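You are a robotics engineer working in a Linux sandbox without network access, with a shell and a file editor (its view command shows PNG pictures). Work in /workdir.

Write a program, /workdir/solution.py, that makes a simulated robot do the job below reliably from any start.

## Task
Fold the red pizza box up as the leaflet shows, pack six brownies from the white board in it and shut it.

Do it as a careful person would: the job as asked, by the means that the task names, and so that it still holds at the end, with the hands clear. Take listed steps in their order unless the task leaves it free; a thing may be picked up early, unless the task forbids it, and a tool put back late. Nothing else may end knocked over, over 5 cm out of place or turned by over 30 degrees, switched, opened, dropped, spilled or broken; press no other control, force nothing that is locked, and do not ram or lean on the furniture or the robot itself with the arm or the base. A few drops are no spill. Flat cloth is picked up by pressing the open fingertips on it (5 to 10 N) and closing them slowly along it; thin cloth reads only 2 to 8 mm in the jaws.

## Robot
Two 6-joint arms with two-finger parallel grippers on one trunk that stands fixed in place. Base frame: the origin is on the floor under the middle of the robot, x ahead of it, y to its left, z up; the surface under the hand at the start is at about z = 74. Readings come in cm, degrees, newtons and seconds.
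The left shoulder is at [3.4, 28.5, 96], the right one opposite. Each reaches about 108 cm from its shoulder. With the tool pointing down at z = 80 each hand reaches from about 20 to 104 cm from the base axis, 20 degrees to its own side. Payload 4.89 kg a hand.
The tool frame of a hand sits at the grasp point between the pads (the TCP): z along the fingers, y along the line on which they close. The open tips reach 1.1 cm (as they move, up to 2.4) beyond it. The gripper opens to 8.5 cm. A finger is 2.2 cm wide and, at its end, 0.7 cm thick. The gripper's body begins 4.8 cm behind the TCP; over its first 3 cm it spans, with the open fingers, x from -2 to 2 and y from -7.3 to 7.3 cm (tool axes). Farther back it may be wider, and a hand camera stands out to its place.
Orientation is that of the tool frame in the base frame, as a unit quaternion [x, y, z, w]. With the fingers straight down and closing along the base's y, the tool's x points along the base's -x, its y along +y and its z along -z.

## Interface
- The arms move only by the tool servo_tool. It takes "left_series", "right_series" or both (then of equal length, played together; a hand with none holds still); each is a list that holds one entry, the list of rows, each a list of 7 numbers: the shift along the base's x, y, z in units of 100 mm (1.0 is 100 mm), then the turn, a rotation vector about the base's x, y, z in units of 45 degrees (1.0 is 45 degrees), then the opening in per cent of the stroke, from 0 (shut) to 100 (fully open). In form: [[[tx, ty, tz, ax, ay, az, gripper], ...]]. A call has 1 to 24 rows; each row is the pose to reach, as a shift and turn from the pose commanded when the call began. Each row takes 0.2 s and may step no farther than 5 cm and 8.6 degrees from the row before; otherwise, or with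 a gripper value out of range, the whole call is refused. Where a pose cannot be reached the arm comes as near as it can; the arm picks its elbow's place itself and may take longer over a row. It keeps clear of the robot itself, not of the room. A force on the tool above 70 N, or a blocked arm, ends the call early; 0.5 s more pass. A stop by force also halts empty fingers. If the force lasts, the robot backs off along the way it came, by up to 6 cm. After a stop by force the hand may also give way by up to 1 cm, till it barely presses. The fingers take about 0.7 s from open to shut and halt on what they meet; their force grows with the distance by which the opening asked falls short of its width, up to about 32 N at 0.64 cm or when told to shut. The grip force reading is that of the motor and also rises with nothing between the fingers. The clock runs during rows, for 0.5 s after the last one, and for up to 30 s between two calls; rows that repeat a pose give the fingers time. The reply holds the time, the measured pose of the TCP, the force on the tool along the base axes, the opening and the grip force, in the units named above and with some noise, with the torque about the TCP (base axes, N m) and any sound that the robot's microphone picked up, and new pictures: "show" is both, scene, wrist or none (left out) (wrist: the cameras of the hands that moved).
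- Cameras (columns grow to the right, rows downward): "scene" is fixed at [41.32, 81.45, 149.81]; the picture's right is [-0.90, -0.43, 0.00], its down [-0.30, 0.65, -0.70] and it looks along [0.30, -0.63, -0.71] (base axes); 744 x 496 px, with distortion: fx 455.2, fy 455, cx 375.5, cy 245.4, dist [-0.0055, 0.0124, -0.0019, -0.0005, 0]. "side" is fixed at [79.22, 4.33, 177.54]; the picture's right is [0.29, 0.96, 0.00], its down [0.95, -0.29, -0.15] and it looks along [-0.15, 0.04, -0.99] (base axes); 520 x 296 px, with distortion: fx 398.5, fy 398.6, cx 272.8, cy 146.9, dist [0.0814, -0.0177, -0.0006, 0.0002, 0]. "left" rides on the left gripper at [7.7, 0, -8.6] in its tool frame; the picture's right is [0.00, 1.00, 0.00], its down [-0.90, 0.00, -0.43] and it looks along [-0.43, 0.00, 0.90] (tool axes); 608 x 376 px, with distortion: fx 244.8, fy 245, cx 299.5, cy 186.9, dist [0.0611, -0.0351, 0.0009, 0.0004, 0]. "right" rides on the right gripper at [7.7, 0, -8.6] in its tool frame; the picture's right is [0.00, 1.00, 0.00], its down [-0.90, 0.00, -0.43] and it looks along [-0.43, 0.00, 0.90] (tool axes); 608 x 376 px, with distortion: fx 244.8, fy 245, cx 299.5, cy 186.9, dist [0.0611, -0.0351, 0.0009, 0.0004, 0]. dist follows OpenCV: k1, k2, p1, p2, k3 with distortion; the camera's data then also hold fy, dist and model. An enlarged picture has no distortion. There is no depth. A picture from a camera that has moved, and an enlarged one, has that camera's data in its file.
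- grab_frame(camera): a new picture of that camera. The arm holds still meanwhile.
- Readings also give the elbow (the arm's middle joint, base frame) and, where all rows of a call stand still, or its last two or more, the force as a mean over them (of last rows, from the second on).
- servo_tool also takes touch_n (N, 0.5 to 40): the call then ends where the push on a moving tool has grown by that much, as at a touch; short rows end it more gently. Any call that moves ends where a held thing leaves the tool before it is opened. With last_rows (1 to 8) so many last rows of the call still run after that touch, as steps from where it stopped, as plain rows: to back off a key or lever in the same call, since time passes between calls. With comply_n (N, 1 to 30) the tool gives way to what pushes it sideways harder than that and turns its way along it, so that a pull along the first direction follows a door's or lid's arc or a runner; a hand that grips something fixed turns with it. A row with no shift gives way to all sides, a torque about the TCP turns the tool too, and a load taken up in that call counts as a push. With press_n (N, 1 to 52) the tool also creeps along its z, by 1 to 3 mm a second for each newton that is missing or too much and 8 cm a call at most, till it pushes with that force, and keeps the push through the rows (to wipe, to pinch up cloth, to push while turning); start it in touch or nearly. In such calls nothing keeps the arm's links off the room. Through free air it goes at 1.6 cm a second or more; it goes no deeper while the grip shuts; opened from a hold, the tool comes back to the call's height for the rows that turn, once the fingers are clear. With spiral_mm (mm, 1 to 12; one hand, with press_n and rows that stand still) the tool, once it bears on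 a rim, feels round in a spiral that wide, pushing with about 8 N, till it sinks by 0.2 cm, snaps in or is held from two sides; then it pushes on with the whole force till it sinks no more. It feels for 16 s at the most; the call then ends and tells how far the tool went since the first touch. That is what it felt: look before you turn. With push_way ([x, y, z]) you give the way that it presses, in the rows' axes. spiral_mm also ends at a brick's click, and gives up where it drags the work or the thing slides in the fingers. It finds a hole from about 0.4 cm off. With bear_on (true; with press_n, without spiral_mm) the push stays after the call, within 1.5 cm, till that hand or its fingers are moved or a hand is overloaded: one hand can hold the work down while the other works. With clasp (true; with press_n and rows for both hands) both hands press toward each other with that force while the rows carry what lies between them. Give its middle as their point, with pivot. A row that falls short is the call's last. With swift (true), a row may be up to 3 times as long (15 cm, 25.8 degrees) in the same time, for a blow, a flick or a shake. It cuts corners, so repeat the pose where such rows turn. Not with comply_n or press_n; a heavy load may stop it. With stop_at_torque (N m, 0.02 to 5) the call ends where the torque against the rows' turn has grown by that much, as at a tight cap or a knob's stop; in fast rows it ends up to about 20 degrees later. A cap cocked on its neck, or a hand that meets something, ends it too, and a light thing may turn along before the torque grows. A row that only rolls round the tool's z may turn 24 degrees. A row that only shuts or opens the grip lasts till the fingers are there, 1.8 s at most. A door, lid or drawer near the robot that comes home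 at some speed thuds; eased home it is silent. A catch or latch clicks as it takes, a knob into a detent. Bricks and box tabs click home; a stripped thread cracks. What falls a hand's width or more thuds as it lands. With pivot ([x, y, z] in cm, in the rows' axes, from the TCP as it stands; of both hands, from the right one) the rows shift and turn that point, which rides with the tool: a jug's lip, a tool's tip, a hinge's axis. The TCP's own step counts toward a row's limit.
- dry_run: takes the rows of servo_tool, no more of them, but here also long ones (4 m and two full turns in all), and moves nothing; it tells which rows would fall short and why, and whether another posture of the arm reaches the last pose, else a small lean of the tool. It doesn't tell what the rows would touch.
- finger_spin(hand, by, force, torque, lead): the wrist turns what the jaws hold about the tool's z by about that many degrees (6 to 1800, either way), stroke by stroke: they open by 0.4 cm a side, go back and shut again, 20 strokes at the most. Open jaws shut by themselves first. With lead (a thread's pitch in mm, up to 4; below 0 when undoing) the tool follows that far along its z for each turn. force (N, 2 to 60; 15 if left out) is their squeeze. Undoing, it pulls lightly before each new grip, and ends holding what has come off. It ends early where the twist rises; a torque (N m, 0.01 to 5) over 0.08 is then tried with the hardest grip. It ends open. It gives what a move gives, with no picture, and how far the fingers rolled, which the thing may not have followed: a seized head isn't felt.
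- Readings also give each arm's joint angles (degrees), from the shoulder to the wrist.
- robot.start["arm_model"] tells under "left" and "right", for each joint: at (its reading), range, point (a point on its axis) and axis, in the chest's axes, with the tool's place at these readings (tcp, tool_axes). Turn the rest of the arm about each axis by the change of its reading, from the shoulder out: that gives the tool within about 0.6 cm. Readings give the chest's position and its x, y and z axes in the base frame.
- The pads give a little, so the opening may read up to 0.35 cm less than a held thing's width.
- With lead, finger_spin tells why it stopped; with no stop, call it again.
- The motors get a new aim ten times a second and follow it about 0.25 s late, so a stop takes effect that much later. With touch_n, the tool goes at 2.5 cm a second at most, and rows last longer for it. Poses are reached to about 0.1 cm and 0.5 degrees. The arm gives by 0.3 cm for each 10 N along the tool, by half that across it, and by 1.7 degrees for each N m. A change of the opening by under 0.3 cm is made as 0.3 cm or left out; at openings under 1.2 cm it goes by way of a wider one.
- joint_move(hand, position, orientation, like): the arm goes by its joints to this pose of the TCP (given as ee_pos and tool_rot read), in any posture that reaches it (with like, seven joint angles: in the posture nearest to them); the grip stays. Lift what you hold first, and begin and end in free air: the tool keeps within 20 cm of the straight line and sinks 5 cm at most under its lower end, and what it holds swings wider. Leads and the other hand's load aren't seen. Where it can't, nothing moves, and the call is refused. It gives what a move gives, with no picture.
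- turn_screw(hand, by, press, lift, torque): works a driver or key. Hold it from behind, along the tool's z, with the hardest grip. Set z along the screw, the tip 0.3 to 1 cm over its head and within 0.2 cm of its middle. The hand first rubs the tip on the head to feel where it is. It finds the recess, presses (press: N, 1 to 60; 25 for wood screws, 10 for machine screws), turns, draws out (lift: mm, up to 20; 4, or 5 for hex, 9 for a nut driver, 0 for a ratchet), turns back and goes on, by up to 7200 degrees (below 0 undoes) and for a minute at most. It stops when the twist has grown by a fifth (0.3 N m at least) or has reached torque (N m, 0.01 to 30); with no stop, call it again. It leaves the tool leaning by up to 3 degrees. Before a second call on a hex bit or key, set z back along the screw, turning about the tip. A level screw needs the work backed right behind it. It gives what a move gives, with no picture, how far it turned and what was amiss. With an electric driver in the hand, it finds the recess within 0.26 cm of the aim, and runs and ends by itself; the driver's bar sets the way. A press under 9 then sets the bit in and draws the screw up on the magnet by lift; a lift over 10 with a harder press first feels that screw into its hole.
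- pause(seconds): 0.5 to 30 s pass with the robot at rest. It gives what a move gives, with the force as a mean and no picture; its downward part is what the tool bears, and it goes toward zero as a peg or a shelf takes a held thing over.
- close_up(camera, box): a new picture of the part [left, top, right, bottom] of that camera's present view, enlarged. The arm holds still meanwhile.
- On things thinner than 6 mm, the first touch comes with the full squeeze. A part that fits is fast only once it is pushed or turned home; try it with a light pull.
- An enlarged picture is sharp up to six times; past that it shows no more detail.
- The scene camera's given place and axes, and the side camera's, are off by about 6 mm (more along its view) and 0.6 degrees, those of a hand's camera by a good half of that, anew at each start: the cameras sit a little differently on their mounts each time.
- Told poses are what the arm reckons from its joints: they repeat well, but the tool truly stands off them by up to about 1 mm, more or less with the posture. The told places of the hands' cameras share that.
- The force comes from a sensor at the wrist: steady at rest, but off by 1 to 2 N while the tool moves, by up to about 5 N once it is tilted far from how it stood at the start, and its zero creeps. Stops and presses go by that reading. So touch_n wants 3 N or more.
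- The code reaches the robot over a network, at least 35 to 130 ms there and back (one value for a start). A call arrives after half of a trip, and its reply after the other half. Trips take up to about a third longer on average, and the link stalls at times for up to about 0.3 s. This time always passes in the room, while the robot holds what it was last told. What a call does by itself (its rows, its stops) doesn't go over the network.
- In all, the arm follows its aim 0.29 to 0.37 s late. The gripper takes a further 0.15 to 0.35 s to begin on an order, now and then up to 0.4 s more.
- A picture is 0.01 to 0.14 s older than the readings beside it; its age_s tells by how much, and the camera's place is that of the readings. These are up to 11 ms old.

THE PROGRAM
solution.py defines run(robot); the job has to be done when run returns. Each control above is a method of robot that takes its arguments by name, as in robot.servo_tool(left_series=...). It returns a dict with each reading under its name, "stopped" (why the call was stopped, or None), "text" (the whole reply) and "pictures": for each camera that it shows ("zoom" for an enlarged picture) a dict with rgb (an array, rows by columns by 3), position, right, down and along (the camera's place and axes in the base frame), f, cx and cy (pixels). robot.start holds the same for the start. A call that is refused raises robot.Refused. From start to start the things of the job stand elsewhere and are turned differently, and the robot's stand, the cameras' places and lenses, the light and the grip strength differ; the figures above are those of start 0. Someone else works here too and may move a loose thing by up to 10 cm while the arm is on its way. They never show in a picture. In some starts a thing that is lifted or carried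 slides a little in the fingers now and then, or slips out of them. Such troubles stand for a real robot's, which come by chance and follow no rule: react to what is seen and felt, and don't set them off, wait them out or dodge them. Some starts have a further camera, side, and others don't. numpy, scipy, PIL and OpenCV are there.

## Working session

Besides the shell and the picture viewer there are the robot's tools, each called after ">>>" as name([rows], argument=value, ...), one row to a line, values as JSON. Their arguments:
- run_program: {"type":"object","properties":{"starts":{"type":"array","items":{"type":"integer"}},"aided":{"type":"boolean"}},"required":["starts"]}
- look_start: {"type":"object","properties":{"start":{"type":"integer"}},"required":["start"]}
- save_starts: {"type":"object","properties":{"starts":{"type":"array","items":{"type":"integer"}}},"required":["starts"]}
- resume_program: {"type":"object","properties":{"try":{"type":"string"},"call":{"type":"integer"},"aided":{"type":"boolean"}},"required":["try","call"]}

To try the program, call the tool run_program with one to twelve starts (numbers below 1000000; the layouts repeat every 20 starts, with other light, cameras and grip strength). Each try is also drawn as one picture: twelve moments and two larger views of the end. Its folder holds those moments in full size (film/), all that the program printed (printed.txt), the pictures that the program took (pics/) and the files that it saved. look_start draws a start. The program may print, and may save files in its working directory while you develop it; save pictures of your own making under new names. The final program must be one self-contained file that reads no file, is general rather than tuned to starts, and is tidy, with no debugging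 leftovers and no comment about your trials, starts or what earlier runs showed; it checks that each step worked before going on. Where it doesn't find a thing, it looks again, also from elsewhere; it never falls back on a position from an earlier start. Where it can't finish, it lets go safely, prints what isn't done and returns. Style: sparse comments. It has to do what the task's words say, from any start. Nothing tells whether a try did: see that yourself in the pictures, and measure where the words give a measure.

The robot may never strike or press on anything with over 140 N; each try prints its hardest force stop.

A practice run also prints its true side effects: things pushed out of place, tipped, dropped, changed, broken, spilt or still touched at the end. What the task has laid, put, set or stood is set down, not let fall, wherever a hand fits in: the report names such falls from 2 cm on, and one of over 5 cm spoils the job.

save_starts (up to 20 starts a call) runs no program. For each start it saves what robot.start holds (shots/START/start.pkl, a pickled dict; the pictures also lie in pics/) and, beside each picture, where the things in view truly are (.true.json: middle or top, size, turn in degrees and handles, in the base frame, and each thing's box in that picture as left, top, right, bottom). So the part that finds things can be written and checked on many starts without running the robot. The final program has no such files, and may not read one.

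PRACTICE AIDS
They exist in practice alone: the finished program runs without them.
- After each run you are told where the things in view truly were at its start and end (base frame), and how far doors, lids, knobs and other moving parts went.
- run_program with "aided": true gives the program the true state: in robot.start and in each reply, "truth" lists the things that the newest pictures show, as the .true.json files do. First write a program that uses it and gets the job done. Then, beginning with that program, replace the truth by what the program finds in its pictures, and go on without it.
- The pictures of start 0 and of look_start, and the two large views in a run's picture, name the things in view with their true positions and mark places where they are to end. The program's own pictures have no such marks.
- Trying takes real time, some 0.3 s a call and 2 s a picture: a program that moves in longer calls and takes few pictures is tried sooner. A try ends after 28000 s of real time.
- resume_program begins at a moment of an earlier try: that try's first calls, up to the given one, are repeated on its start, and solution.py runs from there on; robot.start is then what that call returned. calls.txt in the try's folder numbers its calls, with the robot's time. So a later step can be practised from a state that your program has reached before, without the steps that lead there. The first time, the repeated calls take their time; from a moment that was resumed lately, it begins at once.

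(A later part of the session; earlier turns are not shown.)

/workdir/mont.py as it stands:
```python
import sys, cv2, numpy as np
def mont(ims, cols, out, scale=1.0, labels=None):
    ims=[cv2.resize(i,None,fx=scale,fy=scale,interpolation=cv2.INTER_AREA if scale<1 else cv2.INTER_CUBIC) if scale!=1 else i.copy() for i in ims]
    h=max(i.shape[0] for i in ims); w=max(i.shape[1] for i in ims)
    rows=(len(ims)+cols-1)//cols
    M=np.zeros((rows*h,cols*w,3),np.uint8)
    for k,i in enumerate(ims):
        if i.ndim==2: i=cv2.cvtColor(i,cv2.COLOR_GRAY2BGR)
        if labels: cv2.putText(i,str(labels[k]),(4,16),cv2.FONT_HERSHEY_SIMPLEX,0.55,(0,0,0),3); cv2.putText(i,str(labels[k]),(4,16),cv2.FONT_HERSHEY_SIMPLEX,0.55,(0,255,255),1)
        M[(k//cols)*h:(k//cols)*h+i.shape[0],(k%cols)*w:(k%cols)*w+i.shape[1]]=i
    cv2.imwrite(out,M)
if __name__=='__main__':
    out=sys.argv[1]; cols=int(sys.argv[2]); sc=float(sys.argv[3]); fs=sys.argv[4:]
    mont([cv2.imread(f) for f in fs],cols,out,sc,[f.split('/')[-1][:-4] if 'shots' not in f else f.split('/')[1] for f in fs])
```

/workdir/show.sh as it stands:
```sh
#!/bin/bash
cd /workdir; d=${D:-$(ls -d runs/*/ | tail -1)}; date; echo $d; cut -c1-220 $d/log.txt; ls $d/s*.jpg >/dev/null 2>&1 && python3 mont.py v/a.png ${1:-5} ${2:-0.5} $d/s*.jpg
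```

```bash
cd /workdir && ./show.sh 4 0.8
```

```text
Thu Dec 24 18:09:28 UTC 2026
runs/024_start11/
    [1] resumed: LB=75 RB=76 IN=30 FW=45 LS=73 RS=73 LF=75 [([63.1, 26.2, 74.1], -5.0, 0)]
    box [63.1 26.2 74. ] -4.7
126 roll r tip=[ 4.54 -7.2   7.06] F=[-2.6 -0.1 10.3] op=0.0 gf=23.1 oF=[-2.  3. 29.] 
    [2] roll: IN=59 TOP=13 RF=92 FW=87 LB=75 RB=76 RS=75 [([63.1, 26.2, 74.1], -5.0, 0)]
130 taken l tip=[-1.49 -6.47  6.72] F=[-2.6  1.5 15.4] op=0.0 gf=23.0 oF=[-1. -1.  1.] 
    [3] taken: IN=76 TOP=9 RF=88 FW=85 LF=89 LS=76 RS=76 LB=75 [([63.1, 26.2, 74.1], -5.0, 0)]
135 bear r tip=[ 5.04 -9.98  5.76] F=[-2.2 -1.3 26.3] op=0.0 gf=23.0 oF=[-1.  1. -0.] 
    [4] backed: IN=77 RF=88 TOP=16 FW=83 LF=88 LS=78 RS=78 LB=75 [([63.1, 26.1, 74.2], -5.0, 0)]
136 roll l tip=[-1.49 -6.32  5.23] F=[-5.6  3.  21.2] op=0.0 gf=23.1 oF=[ 1.  4. 24.] 
    [5] roll: IN=92 RF=88 TOP=9 FW=85 LF=88 LS=80 RS=80 LB=75 [([63.1, 26.1, 74.1], -5.0, 0)]
136    top r tip=[ 5.04 -9.86  5.74] F=[ 1.   4.  24.5] op=0.0 gf=22.9 oF=[-6.  3. 21.] 
137 roll l tip=[-1.46 -6.82  3.49] F=[-2.9  1.3  5.8] op=0.0 gf=23.1 oF=[ 1.  3. 24.] 
    [6] roll: IN=110 TOP=16 RF=89 FW=88 LF=89 LS=84 RS=84 LB=75 [([63.1, 26.1, 74.8], -5.0, 4)]
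137    top r tip=[ 5.03 -9.9   5.66] F=[ 1.   2.8 23.5] op=0.0 gf=22.8 oF=[-3.  1.  6.] 
138 roll l tip=[-1.45 -7.19  2.94] F=[-1.5  1.8  5.7] op=0.0 gf=22.8 oF=[ 0.  1. 25.] 
    [7] roll: IN=119 TOP=17 RF=90 FW=89 LF=90 LS=85 RS=85 LB=75 [([63.2, 26.0, 75.1], -5.0, 6)]
138    top r tip=[ 5.03 -9.96  5.64] F=[ 0.   1.1 25. ] op=0.0 gf=22.9 oF=[-1.  2.  6.] 
140 roll l tip=[-1.42 -7.53  2.55] F=[-1.3  5.2 10.6] op=0.0 gf=23.3 oF=[ 0. -0. 24.] 
    [8] roll: IN=123 TOP=22 FW=90 RF=90 LF=90 LS=86 RS=86 LB=75 [([63.2, 26.0, 75.4], -5.0, 7)]
140    top r tip=[  5.04 -10.     5.61] F=[ 0.3 -0.3 24.1] op=0.0 gf=23.3 oF=[-1.  5. 11.] 
141 roll l tip=[-1.41 -8.16  2.03] F=[-0.5  5.7  8.8] op=0.0 gf=23.0 oF=[ 0. -2. 24.] 
    [9] roll: IN=123 FW=90 TOP=38 RF=90 LF=90 LS=87 RS=87 LB=75 [([63.1, 25.8, 75.8], -5.0, 10)]
141    top r tip=[  5.05 -10.09   5.56] F=[ 0.3 -1.9 23.9] op=0.0 gf=22.4 oF=[-0.  6.  9.] 
142 roll l tip=[-1.4  -8.76  1.49] F=[-1.5  5.6  5.3] op=0.0 gf=23.3 oF=[ 0. -3. 24.] 
    [10] roll: IN=122 FW=90 TOP=52 RF=90 LF=90 LS=88 RS=88 LB=75 [([63.1, 25.8, 76.0], -5.0, 11)]
142    top r tip=[  5.06 -10.1    5.49] F=[ 0.3 -2.9 23.9] op=0.0 gf=22.4 oF=[-1.  6.  5.] 
143 roll l tip=[-1.39 -9.22  1.3 ] F=[0.1 7.1 2.5] op=0.0 gf=23.2 oF=[-0. -2. 24.] 
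    [11] roll: IN=119 FW=90 TOP=60 RF=90 LF=90 RS=88 LS=88 LB=75 [([63.0, 25.6, 76.1], -4.0, 11)]
143    top r tip=[  5.04 -10.1    5.41] F=[-0.4 -2.4 24.2] op=0.0 gf=23.0 oF=[0. 7. 2.] 
    [12] done: IN=70 RF=78 TOP=28 FW=51 LS=78 RS=78 LB=75 LF=78 [([62.5, 24.7, 74.1], -2.0, 0)]
```

```bash
cd /workdir; cat b.sh show.sh; wc -l src/*
```

```text
#!/bin/bash
cd /workdir; cat src/core.py $(ls src/see.py 2>/dev/null) src/fold.py $(ls src/fold2.py 2>/dev/null) src/dev.py src/$1.py > solution.py; python3 -m py_compile solution.py; date
#!/bin/bash
cd /workdir; d=${D:-$(ls -d runs/*/ | tail -1)}; date; echo $d; cut -c1-220 $d/log.txt; ls $d/s*.jpg >/dev/null 2>&1 && python3 mont.py v/a.png ${1:-5} ${2:-0.5} $d/s*.jpg
  140 src/core.py
   65 src/dev.py
   31 src/e1.py
   25 src/e2.py
   25 src/e3.py
   35 src/e4.py
   38 src/e5.py
   31 src/e6.py
   31 src/e7.py
  211 src/fold.py
   16 src/m1.py
    7 src/m2.py
   68 src/rig0.py
  723 total
```

```bash
cd /workdir; cat src/core.py
```

```text
import cv2
import numpy as np
from scipy.optimize import least_squares
from scipy.spatial.transform import Rotation

X, Y, Z = np.eye(3)
HANDS = ('left', 'right')
STROKE = 8.5
PAD = 0.68          # thickness of a finger's end
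CARD = 0.3


class Failed(Exception):
    pass


def turn(axis, degrees):
    axis = np.asarray(axis, float)
    return Rotation.from_rotvec(axis / np.linalg.norm(axis) * degrees, degrees=True)


def cosd(a):
    return np.cos(np.radians(a))


def sind(a):
    return np.sin(np.radians(a))


def upright(closing, toward=None, lean=0.0):
    """Fingers down, closing along a level direction, the hand leaning toward another."""
    q = Rotation.from_matrix(np.column_stack([np.cross(closing, -Z), closing, -Z]))
    return turn(np.cross(Z, toward), lean) * q if lean else q


def tip_reach(opening):
    """How far the fingertips stand beyond the TCP."""
    return np.sqrt(5.7 ** 2 - (opening / 2 - 0.55) ** 2) - 3.28


def pose(point, q, opening=0.0, side=0.0):
    """The pose that puts the fingertips' end, `side` cm along the closing line, at a point."""
    return np.asarray(point) - q.apply([0, side, tip_reach(opening)]), q, opening


def steps(start, end, step=4.5, angle=8.2):
    (p0, q0, _), (p1, q1, opening) = start, end
    swing = (q1 * q0.inv()).as_rotvec(degrees=True)
    n = int(max(np.linalg.norm(p1 - p0) / step, np.linalg.norm(swing) / angle)) + 1
    return [(p0 + (p1 - p0) * k / n, Rotation.from_rotvec(swing * k / n, degrees=True) * q0, opening)
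            for k in range(1, n + 1)]


class Arms:
    """Absolute poses (position, rotation, opening) on top of the robot's relative rows."""

    def __init__(self, robot):
        self.robot, self.reading = robot, robot.start
        self.aim = {h: (*self.unloaded(h), min(self.opening(h), STROKE)) for h in HANDS}
        self.unsure = set(HANDS)

    def measured(self, hand):
        return (np.array(self.reading[hand + '_ee_pos'], float),
                Rotation.from_quat(self.reading[hand + '_tool_rot']))

    def unloaded(self, hand):
        """The pose that the arm is told: the measured one less what it gives under its load."""
        (p, q), force = self.measured(hand), self.force(hand)
        if np.linalg.norm(force) < 4:
            return p, q
        along = q.apply(Z)
        twist = Rotation.from_rotvec(-1.7 * np.array(self.reading[hand + '_torque']), degrees=True)
        return p - 0.015 * (force + (force @ along) * along), twist * q

    def opening(self, hand):
        return self.reading[hand + '_opening']

    def force(self, hand):
        return np.array(self.reading[hand + '_force'], float)

    def tip(self, hand, side=0.0):
        p, q = self.measured(hand)
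        return p + q.apply([0, side, tip_reach(self.aim[hand][2])])

    def route(self, hand, poses, step=4.5):
        rows, last = [], self.aim[hand]
        for target in poses:
            rows += steps(last, target, step)
            last = target
        return rows

    def play(self, paths, **options):
        """Runs the rows; returns why they were stopped, if they were."""
        count = max(len(rows) for rows in paths.values())
        for first in range(0, count, 24):
            series, ends = {}, {}
            for hand, rows in paths.items():
                part = [rows[min(k, len(rows) - 1)] for k in range(first, min(first + 24, count))]
                p0, q0, _ = self.aim[hand]
                series[hand + '_series'] = [[
                    [*map(float, (p - p0) / 10), *map(float, (q * q0.inv()).as_rotvec(degrees=True) / 45),
                     float(np.clip(opening / STROKE * 100, 0, 100))] for p, q, opening in part]]
                ends[hand] = part[-1]
            self.reading = self.robot.servo_tool(**series, **options)
            stopped = self.reading['stopped']
            self.aim.update(ends)
            if stopped or 'press_n' in options:
                self.unsure.update(HANDS if stopped else ends)
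            for hand in list(self.unsure):
                self.aim[hand] = (*self.unloaded(hand), self.aim[hand][2])
                if np.linalg.norm(self.force(hand)) < 4:
                    self.unsure.remove(hand)
            if stopped:
                return stopped
        return None

    def move(self, hand, *poses, step=4.5, **options):
        return self.play({hand: self.route(hand, poses, step)}, **options)

    def shifted(self, hand, by):
        p, q, opening = self.aim[hand]
        return p + by, q, opening

    def wait(self, seconds):
        self.reading = self.robot.pause(seconds=seconds)


class Frame:
    """The box: origin under the middle of its floor, u across it, v toward the lid."""

    def __init__(self, x, y, yaw, z):
        self.origin, self.yaw = np.array([x, y, z], float), yaw
        self.u, self.v = turn(Z, yaw).apply([X, Y])

    def at(self, u, v, z=0.0):
        return self.origin + u * self.u + v * self.v + z * Z

    def local(self, point):
        return (np.asarray(point) - self.origin) @ np.column_stack([self.u, self.v, Z])
```

```bash
cd /workdir; cat src/fold.py; cat src/dev.py src/m1.py src/m2.py
```

```text
SIDE_U, WALL = 9.65, 4.8
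END_V, EAR_V = 10.15, 9.82
FRONT_LENGTH = 10.2
LEAN = 15
SHOULDER = {'left': np.array([6, 42, 96]), 'right': np.array([6, -42, 96])}
LID_V, LID_LENGTH, WING_U, WING, FLAP = 14.95, 19.3, 9.25, 3.9, 4.0
FINGER = np.array([(0, 0), (0, 0.65), (0.42, 0.65), (0.67, 1.1), (0.67, 3.7)])   # its back: (out, up) from the tip's edge


def finger_on_flap(angle, length, radius, lean):
    """Where the tip's leading edge is (outward, up from the crease) when the finger backs a flap."""
    along, normal = np.array([cosd(angle), sind(angle)]), np.array([sind(angle), -cosd(angle)])
    shape = np.concatenate([np.linspace(a, b, 12) for a, b in zip(FINGER, FINGER[1:])])
    shape = shape[:, :1] * [-cosd(lean), sind(lean)] + shape[:, 1:] * [sind(lean), cosd(lean)]
    if angle > 90 + lean + 60:
        shape = shape[:1]
    near = shape[radius + shape @ along <= length]
    return radius * along + (CARD / 2 - (near @ normal).min()) * normal


class Job:
    def __init__(self, robot):
        self.robot, self.arms = robot, Arms(robot)
        self.box = None

    def hover(self, hand, target, height):
        """Poses that lead to a target by way of a safe height of the fingertips."""
        p, q, opening = self.arms.aim[hand]
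        level = self.box.origin[2] + height + 2.4
        poses = [(np.array([p[0], p[1], level]), q, opening)] if p[2] < level - 0.5 else []
        return poses + [(np.array([*target[0][:2], max(level, target[0][2])]), target[1], target[2]), target]

    def holder_pose(self, hand, u, v, z, lean=30):
        away = -self.box.v if hand == 'right' else self.box.v
        q = upright(np.cross(away, Z), away, lean)
        return pose(self.box.at(u, v, z + 0.9 * sind(lean)), q, 3.0)

    def bear(self, hand, newtons):
        """Lowers the fingertips onto the card and leaves them pressing on it."""
        arms = self.arms
        if not arms.move(hand, arms.shifted(hand, -1.8 * Z), step=0.45, touch_n=5):
            raise Failed('no card under the holding hand')
        # pressing down, the arm stretches away from its shoulder; drawing it in a little undoes that
        stretch = (arms.aim[hand][0] - SHOULDER[hand]) * [1, 1, 0]
        stretch *= 0.012 * newtons / np.linalg.norm(stretch)
        rows = [arms.shifted(hand, -stretch * share) for share in (0.3, 0.6, 1, 1, 1, 1)]
        arms.play({hand: rows}, press_n=newtons, bear_on=True, push_way=[0, 0, -1])
        self.log('bear', hand)

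    def edge_pose(self, hinge, out, closing, length, z=1.0):
        side = -PAD * np.sign(closing @ out)
        return pose(hinge + out * (length + 1.1) + (z - CARD / 2) * Z, upright(closing, out, -3), side=side)

    def lift_edge(self, hand, hinge, out, closing, length, push, angle=32, lean=15):
        """From beside a flat flap: pushes on its cut edge and carries it up. Returns the felt hinge."""
        arms, side = self.arms, -PAD * np.sign(closing @ out)
        arms.move(hand, arms.shifted(hand, -1.25 * Z), step=0.25, touch_n=3)
        self.log('table', hand)
        press = dict(press_n=push, push_way=[float(c) for c in -out])
        for way in (0.8, 0.2, 0.0, None):
            if way is None:
                return None
            arms.play({hand: [arms.shifted(hand, -way * min(k / 3, 1) * out) for k in range(1, 7)]}, **press)
            self.log('edge', hand)
            if arms.force(hand) @ out > 0.6 * push:
                break
        start = arms.tip(hand, side) + arms.aim[hand][0] - arms.measured(hand)[0]
        rows = [pose(start + length * sind(a) * Z - out * length * (1 - cosd(a)),
                     upright(closing, out, np.interp(a, [0, 10, angle], [-3, 0, lean])), side=side)
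                for a in np.linspace(0, angle, 11)[1:]]
        arms.play({hand: rows}, **press)
        self.log('risen', hand)
        tip = arms.tip(hand, side)
        height = tip[2] - hinge[2] + CARD / 2 * cosd(angle)
        felt = (tip - hinge) @ out - np.sqrt(length ** 2 - height ** 2)
        self.note('felt', felt, (start - hinge) @ out - length)
        if abs(felt) > 2.0 or arms.force(hand) @ out < 0.4 * push:
            return None
        return hinge + felt * out

    def crease(self, hand, hinge, out, closing, length, push):
        """Carries a flat flap up by its edge and lets it spring back half way. Returns the felt hinge."""
        arms, side = self.arms, -PAD * np.sign(closing @ out)
        hinge = self.lift_edge(hand, hinge, out, closing, length, push)
        if hinge is None:
            raise Failed('flap slipped')
        q = upright(closing, out, LEAN)

        def on_edge(a, extra):
            r = length + extra
            return pose(hinge + (r * cosd(a) + CARD / 2 * sind(a) - 0.4) * out + (r * sind(a) - CARD / 2 * cosd(a)) * Z, q, side=side)

        arms.move(hand, *[on_edge(a, -0.25) for a in (42, 52, 62, 72, 82, 82)], on_edge(68, 0.6), on_edge(45, 1.3), on_edge(35, 2.0))
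        return hinge

    def fold_flap(self, hand, hinge, out, closing, length, peak, hold, push):
        arms, side = self.arms, -PAD * np.sign(closing @ out)
        hinge = self.crease(hand, hinge, out, closing, length, push)
        q = upright(closing, out, LEAN)
        points = [(length + 0.6, 1.3)] + [finger_on_flap(a, length, length - 1.2, LEAN) for a in np.linspace(42, peak, 13)]
        arms.move(hand, *[pose(hinge + x * out + max(z, 1.0) * Z, q, side=side) for x, z in points])
        self.log('peak', hand)
        if arms.force(hand) @ out < 2:
            raise Failed('flap slipped later')
        arms.wait(hold)
        self.snap('peak', hinge)
        arms.move(hand, arms.shifted(hand, (6.5 - arms.tip(hand)[2] + hinge[2]) * Z), step=1.0)

    def fold_sides(self):
        arms, box = self.arms, self.box
        for sign in (-1, 1):
            hinge, out = box.at(sign * SIDE_U, 1.0, CARD / 2), sign * box.u
            paths = {'left': arms.route('left', self.hover('left', self.edge_pose(hinge, out, box.u, WALL), 7))}
            if sign < 0:
                paths['right'] = arms.route('right', self.hover('right', self.holder_pose('right', 0, -3.5, 1.2), 7))
            arms.play(paths)
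            if sign < 0:
                self.bear('right', 34)
            self.fold_flap('left', hinge, out, box.u, WALL, 133, 5, 15)
            self.snap('side', hinge)

    def ear_path(self, su, sv, closing, peak=140):
        """The fingertips' sweep round the crease of the ear at corner (su, sv)."""
        box, q = self.box, upright(closing)
        poses = []
        for a in (-28, *np.linspace(0, peak, 11)):
            u = SIDE_U + np.interp(a, [0, 60], [1.0, 0.4]) - 3.8 * sind(a) + 1.45 * cosd(a)
            v = EAR_V + 3.8 * cosd(a) + 1.45 * sind(a)
            poses.append(pose(box.at(su * u, sv * v, 2.4), q))
        return poses

    def fold_ears(self, hand, sv, closing, other=None):
        arms = self.arms
        for su in (1, -1):
            path = self.ear_path(su, sv, closing)
            paths = {hand: arms.route(hand, self.hover(hand, path[0], 7))}
            arms.play(paths)
            arms.move(hand, *path[1:], *[path[-1]] * 10)
            self.log('ear', hand)
            self.snap('ear', self.box.at(su * SIDE_U, sv * EAR_V, 2))
            arms.move(hand, path[-3], (path[-3][0] + 4.6 * Z, *path[-3][1:]))

    def swap_to_front(self):
        arms, box = self.arms, self.box
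        right = pose(box.at(12.5, -14, 7), upright(box.v))
        arms.move('right', arms.shifted('right', 4 * Z))
        arms.play({'right': arms.route('right', self.hover('right', right, 7)),
                   'left': arms.route('left', self.hover('left', self.holder_pose('left', 0, 6.5, 7, 20), 7))})
        arms.move('left', self.holder_pose('left', 0, 6.5, 1.2, 20))
        self.bear('left', 30)

    def raise_front(self):
        arms, box, hand = self.arms, self.box, 'right'
        knee, out = box.at(0, -END_V - WALL - 0.3, CARD / 2), -box.v
        arms.move(hand, *self.hover(hand, self.edge_pose(knee, out, box.v, 5.1), 7))
        felt = self.crease(hand, knee, out, box.v, 5.1, 16)
        self.log('curled', hand); self.snap('curled', knee)
        hinge = felt + (-WALL - 0.3 + 0.3) * out

        def outer_finger(outward, up, opening):
            return pose(hinge + outward * out + up * Z, upright(box.v, out, LEAN), opening, -opening / 2)

        def pinching(wall, inner, opening=0.0):
            x, z = np.array([WALL, 0.65, 2.2]) @ [(cosd(a), sind(a)) for a in (wall, (wall + inner) / 2, inner)]
            return pose(hinge + x * out + (z - 0.3 * sind(wall)) * Z, upright(box.v, out, 90 - inner), opening)

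        lifted = arms.shifted(hand, 2.5 * Z)
        arms.move(hand, lifted, *[outer_finger(10.6, 4.6, 6.0)] * 3, outer_finger(10.2, 1.2, 6.0))
        self.log('astride', hand); self.snap('astride', knee)
        arms.move(hand, outer_finger(8.5, 1.4, 6.0), outer_finger(7.2, 1.8, 4.5), outer_finger(6.5, 2.2, 2.5), pinching(0, 75, 1.0), *[pinching(0, 75)] * 4)
        self.log('pinched', hand); self.snap('pinched', knee)
        arms.move(hand, *[pinching(a, 75 + a * 0.28) for a in np.linspace(0, 92, 13)])
        self.log('front up', hand); self.snap('front up', hinge)
        arms.move(hand, *[pinching(92, 101, 3.0)] * 3, (pinching(92, 101, 3.0)[0] + 4 * Z, *pinching(92, 101, 3.0)[1:]))
        self.snap('front rest', hinge)

    def roll_front(self):
        arms, box = self.arms, self.box
        hinge, out = box.at(0, -END_V, CARD / 2), -box.v
        q = {'right': upright(-box.u, out, 30), 'left': upright(box.u, out, -30)}

        def finger(hand, u, outward, up):
            return pose(hinge + u * box.u + outward * out + up * Z, q[hand])

        def rolling(hand, u, a, r=3.5, off=0.0):
            normal = np.array([cosd(a), sind(a)])
            width = np.array([cosd(30), -sind(30) if hand == 'right' else sind(30)])
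            knee = np.array([-0.65 * sind(a / 2), WALL + 0.65 * cosd(a / 2)])
            return finger(hand, u, *(knee + r * np.array([-sind(a), cosd(a)]) + (CARD / 2 + off + 1.1 * abs(width @ normal)) * normal))

        def eased(target, by):
            return target[0] + by * out, *target[1:]

        arms.move('right', *self.hover('right', finger('right', 4.5, 7.5, 7.0), 10.5))
        arms.move('right', *[finger('right', 4.5, x, 7.2) for x in np.linspace(6, -1, 7)], *[rolling('right', 4.5, a) for a in (50, 60)],
                  *[eased(rolling('right', 4.5, a), by) for a, by in ((70, 0.6), (80, 0.9))])
        self.log('roll', 'right'); self.snap('roll', hinge)
        arms.move('left', arms.shifted('left', 3 * Z))
        arms.move('left', *self.hover('left', eased(rolling('left', -1.5, 90, off=2.5), 0.3), 7.5), eased(rolling('left', -1.5, 90), 0.3))
        self.log('taken', 'left'); self.snap('taken', hinge)
        top = pose(hinge + 5 * box.u - 0.2 * out + 6.6 * Z, turn(box.v, 12) * upright(-box.u, out, 5))
        arms.move('right', arms.shifted('right', 1.5 * Z), top)
        self.bear('right', 25)
        self.snap('backed', hinge)
        for part in ((100, 110), (120, 128), (136, 144), (152, 160), (168, 174), (180, 186), (190, 195)):
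            arms.move('left', *[eased(rolling('left', -1.5, a), 0.3) for a in part])
            self.log('roll', 'left'); self.snap('roll', hinge); self.log('   top', 'right')
        arms.play({'left': arms.route('left', [finger('left', -1.5, -4, 2), finger('left', -1.5, -8, 9)]),
                   'right': arms.route('right', [arms.shifted('right', 4 * Z)])})
        self.snap('done', hinge)

np.set_printoptions(precision=2, suppress=True, linewidth=200)
_LOG = open('log.txt', 'w', buffering=1)
_SHORT = {'left side': 'LS', 'right side': 'RS', 'left front ear': 'LF', 'right front ear': 'RF', 'left back ear': 'LB', 'right back ear': 'RB', 'front wall': 'FW', 'wall top': 'TOP', 'inner wall': 'IN', 'back wall': 'BW', 'lid': 'LID', 'left lid wing': 'LW', 'right lid wing': 'RW'}
def _proj(c, P):
    d = np.asarray(P, float) - c['position']; z = max(d @ c['along'], 1e-3)
    return c['cx'] + c['f'] * (d @ c['right']) / z, c['cy'] + c['f'] * (d @ c['down']) / z
class Dev(Job):
    snaps = True
    cam = 'scene'
    half = 17
    def note(self, *a): print('   ', *[np.round(x, 2) if isinstance(x, (float, np.ndarray)) else x for x in a], file=_LOG)
    def log(self, tag, hand):
        a = self.arms; b = self.box; r = a.reading
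        F = a.force(hand) @ np.column_stack([b.u, b.v, Z])
        extra = [l[:150] for l in r['text'].split('\n')[1:] if not l.startswith(('left', 'right', 'chest', 'stopped in', 'truth', 'stops so'))]
        print(f"{r['time']:.0f} {tag} {hand[0]} tip={b.local(a.tip(hand))} F={np.round(F,1)} op={a.opening(hand)} gf={r[hand+'_finger_force']} oF={np.round(a.force(HANDS[hand=='left']) @ np.column_stack([b.u, b.v, Z]),0)}", (r['stopped'] or '')[:60 if 'changed' in (r['stopped'] or '') else 400], *extra, file=_LOG)
    def snap(self, tag, P, cam=None, force=False):
        if not (self.snaps or force): return
        cam = cam or self.cam
        if not hasattr(self, 'cams'): self.cams = {}; self.nsnap = 0
        if cam in HANDS:
            r = self.robot.grab_frame(camera=cam); pic = r['pictures'][cam]
        else:
            if cam not in self.cams:
                self.cams[cam] = self.robot.start.get('pictures', {}).get(cam) or self.robot.grab_frame(camera=cam)['pictures'][cam]
            c = self.cams[cam]; u, v = _proj(c, P); w = self.half * c['f'] / np.linalg.norm(P - c['position'])
            H, W = c['rgb'].shape[:2]; h = w * H / W; u = np.clip(u, w, W - w); v = np.clip(v, h, H - h)
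            r = self.robot.close_up(camera=cam, box=[int(max(0, u - w)), int(max(0, v - h)), int(min(W, u + w)), int(min(H, v + h))]); pic = r['pictures']['zoom']
        self.truth = r.get('truth') or []
        self.nsnap += 1
        cv2.imwrite(f"s{self.nsnap:02d}_{tag.replace(' ', '_')}.jpg", pic['rgb'][..., ::-1])
        ang = ' '.join(f"{_SHORT.get(t['name'][14:], t['name'][14:])}={t['now']:.0f}" for t in self.truth if t['name'].startswith('red pizza box') and 'now' in t and abs(t['now']) > 0.9)
        bx = [(t['centre'], t['yaw'], t['tilt']) for t in self.truth if t['name'] == 'red pizza box']
        print(f"    [{self.nsnap}] {tag}: {ang} {bx}", file=_LOG)
    def true_box(self, truth=None):
        T = {t['name']: t for t in (truth or self.truth)}
        b = T['red pizza box']; c = np.array(b['centre'][:2]); a = np.radians(b['yaw']); num = den = 0
        for k, t in T.items():
            if k.startswith('red') and 'pivot' in t:
                d = np.array(t['pivot'][:2]) - c; v = d @ [-np.sin(a), np.cos(a)]; u = d @ [np.cos(a), np.sin(a)]
                if ('wall' in k or k.endswith('lid')): num += -u * v; den += v * v
                elif 'side' in k: num += u * v; den += u * u
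        a += np.clip(num / max(den, 1), -0.009, 0.009)
        self.box = Frame(c[0], c[1], np.degrees(a), 74.0)
        self.note('box', self.box.origin, float(self.box.yaw))

import os, re
START = int(re.search(r'start(\d+)', os.getcwd()).group(1))
def dev_start(robot, grips=None):
    if 'left_ee_pos' not in robot.start:
        robot.start.update({k: v for k, v in robot.pause(seconds=0.5).items() if k != 'pictures'})
    job = Dev(robot)
    for h in HANDS:
        if job.arms.opening(h) < 0.3: job.arms.aim[h] = (*job.arms.aim[h][:2], 0.0)
    return job


def resumed(robot):
    job = dev_start(robot)
    for h in HANDS:
        if 0.3 <= job.arms.opening(h) < 8: job.arms.aim[h] = (*job.arms.aim[h][:2], job.arms.opening(h) - 0.15)
    job.snap('resumed', np.array([62., 25, 74]), force=True)
    job.true_box()
    return job
def run(robot):
    job = dev_start(robot)
    job.true_box(robot.start['truth'])
    try:
        job.fold_sides()
        job.true_box()
        job.fold_ears('left', 1, job.box.u)
        job.swap_to_front()
        job.fold_ears('right', -1, job.box.v)
        job.snap('ears', job.box.at(0, 0))
        job.true_box()
        job.raise_front()
        job.true_box()
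        job.roll_front()
    except Failed as e:
        job.note('FAILED', str(e)); job.snap('failed', job.box.at(0, 0))

def run(robot):
    job = resumed(robot); job.cam = 'side'; job.half = 20
    try:
        job.roll_front()
    except Failed as e:
        job.note('FAILED', str(e)); job.snap('failed', job.box.at(0, 0))
```

```bash
cd /workdir; D=runs/024_start11/ ./show.sh 4 0.6; ls runs; ls runs/024_start11 runs/024_start11/film
```

```text
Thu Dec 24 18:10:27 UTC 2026
runs/024_start11/
    [1] resumed: LB=75 RB=76 IN=30 FW=45 LS=73 RS=73 LF=75 [([63.1, 26.2, 74.1], -5.0, 0)]
    box [63.1 26.2 74. ] -4.7
126 roll r tip=[ 4.54 -7.2   7.06] F=[-2.6 -0.1 10.3] op=0.0 gf=23.1 oF=[-2.  3. 29.] 
    [2] roll: IN=59 TOP=13 RF=92 FW=87 LB=75 RB=76 RS=75 [([63.1, 26.2, 74.1], -5.0, 0)]
130 taken l tip=[-1.49 -6.47  6.72] F=[-2.6  1.5 15.4] op=0.0 gf=23.0 oF=[-1. -1.  1.] 
    [3] taken: IN=76 TOP=9 RF=88 FW=85 LF=89 LS=76 RS=76 LB=75 [([63.1, 26.2, 74.1], -5.0, 0)]
135 bear r tip=[ 5.04 -9.98  5.76] F=[-2.2 -1.3 26.3] op=0.0 gf=23.0 oF=[-1.  1. -0.] 
    [4] backed: IN=77 RF=88 TOP=16 FW=83 LF=88 LS=78 RS=78 LB=75 [([63.1, 26.1, 74.2], -5.0, 0)]
136 roll l tip=[-1.49 -6.32  5.23] F=[-5.6  3.  21.2] op=0.0 gf=23.1 oF=[ 1.  4. 24.] 
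    [5] roll: IN=92 RF=88 TOP=9 FW=85 LF=88 LS=80 RS=80 LB=75 [([63.1, 26.1, 74.1], -5.0, 0)]
136    top r tip=[ 5.04 -9.86  5.74] F=[ 1.   4.  24.5] op=0.0 gf=22.9 oF=[-6.  3. 21.] 
137 roll l tip=[-1.46 -6.82  3.49] F=[-2.9  1.3  5.8] op=0.0 gf=23.1 oF=[ 1.  3. 24.] 
    [6] roll: IN=110 TOP=16 RF=89 FW=88 LF=89 LS=84 RS=84 LB=75 [([63.1, 26.1, 74.8], -5.0, 4)]
137    top r tip=[ 5.03 -9.9   5.66] F=[ 1.   2.8 23.5] op=0.0 gf=22.8 oF=[-3.  1.  6.] 
138 roll l tip=[-1.45 -7.19  2.94] F=[-1.5  1.8  5.7] op=0.0 gf=22.8 oF=[ 0.  1. 25.] 
    [7] roll: IN=119 TOP=17 RF=90 FW=89 LF=90 LS=85 RS=85 LB=75 [([63.2, 26.0, 75.1], -5.0, 6)]
138    top r tip=[ 5.03 -9.96  5.64] F=[ 0.   1.1 25. ] op=0.0 gf=22.9 oF=[-1.  2.  6.] 
140 roll l tip=[-1.42 -7.53  2.55] F=[-1.3  5.2 10.6] op=0.0 gf=23.3 oF=[ 0. -0. 24.] 
    [8] roll: IN=123 TOP=22 FW=90 RF=90 LF=90 LS=86 RS=86 LB=75 [([63.2, 26.0, 75.4], -5.0, 7)]
140    top r tip=[  5.04 -10.     5.61] F=[ 0.3 -0.3 24.1] op=0.0 gf=23.3 oF=[-1.  5. 11.] 
141 roll l tip=[-1.41 -8.16  2.03] F=[-0.5  5.7  8.8] op=0.0 gf=23.0 oF=[ 0. -2. 24.] 
    [9] roll: IN=123 FW=90 TOP=38 RF=90 LF=90 LS=87 RS=87 LB=75 [([63.1, 25.8, 75.8], -5.0, 10)]
141    top r tip=[  5.05 -10.09   5.56] F=[ 0.3 -1.9 23.9] op=0.0 gf=22.4 oF=[-0.  6.  9.] 
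142 roll l tip=[-1.4  -8.76  1.49] F=[-1.5  5.6  5.3] op=0.0 gf=23.3 oF=[ 0. -3. 24.] 
    [10] roll: IN=122 FW=90 TOP=52 RF=90 LF=90 LS=88 RS=88 LB=75 [([63.1, 25.8, 76.0], -5.0, 11)]
142    top r tip=[  5.06 -10.1    5.49] F=[ 0.3 -2.9 23.9] op=0.0 gf=22.4 oF=[-1.  6.  5.] 
143 roll l tip=[-1.39 -9.22  1.3 ] F=[0.1 7.1 2.5] op=0.0 gf=23.2 oF=[-0. -2. 24.] 
    [11] roll: IN=119 FW=90 TOP=60 RF=90 LF=90 RS=88 LS=88 LB=75 [([63.0, 25.6, 76.1], -4.0, 11)]
143    top r tip=[  5.04 -10.1    5.41] F=[-0.4 -2.4 24.2] op=0.0 gf=23.0 oF=[0. 7. 2.] 
    [12] done: IN=70 RF=78 TOP=28 FW=51 LS=78 RS=78 LB=75 LF=78 [([62.5, 24.7, 74.1], -2.0, 0)]
002_start4
003_start4
004_start4
005_start4
006_start4
007_start4
008_start4
009_start4
010_start4
011_start4
012_start11
012_start4
013_start11
013_start4
014_start11
014_start111
014_start131
014_start151
014_start31
014_start51
014_start71
014_start91
015_start11
016_start11
017_start11
018_start11
019_start11
020_start11
021_start11
022_start11
023_start11
024_start11
runs/024_start11:
calls.txt
film
film.png
log.txt
pics
printed.txt
s01_resumed.jpg
s02_roll.jpg
s03_taken.jpg
s04_backed.jpg
s05_roll.jpg
s06_roll.jpg
s07_roll.jpg
s08_roll.jpg
s09_roll.jpg
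s10_roll.jpg
s11_roll.jpg
s12_done.jpg
solution.py

runs/024_start11/film:
00_117s.png
01_117s.png
02_119s.png
03_119s.png
04_126s.png
05_126s.png
06_133s.png
07_133s.png
08_141s.png
09_141s.png
10_145s.png
11_145s.png
```

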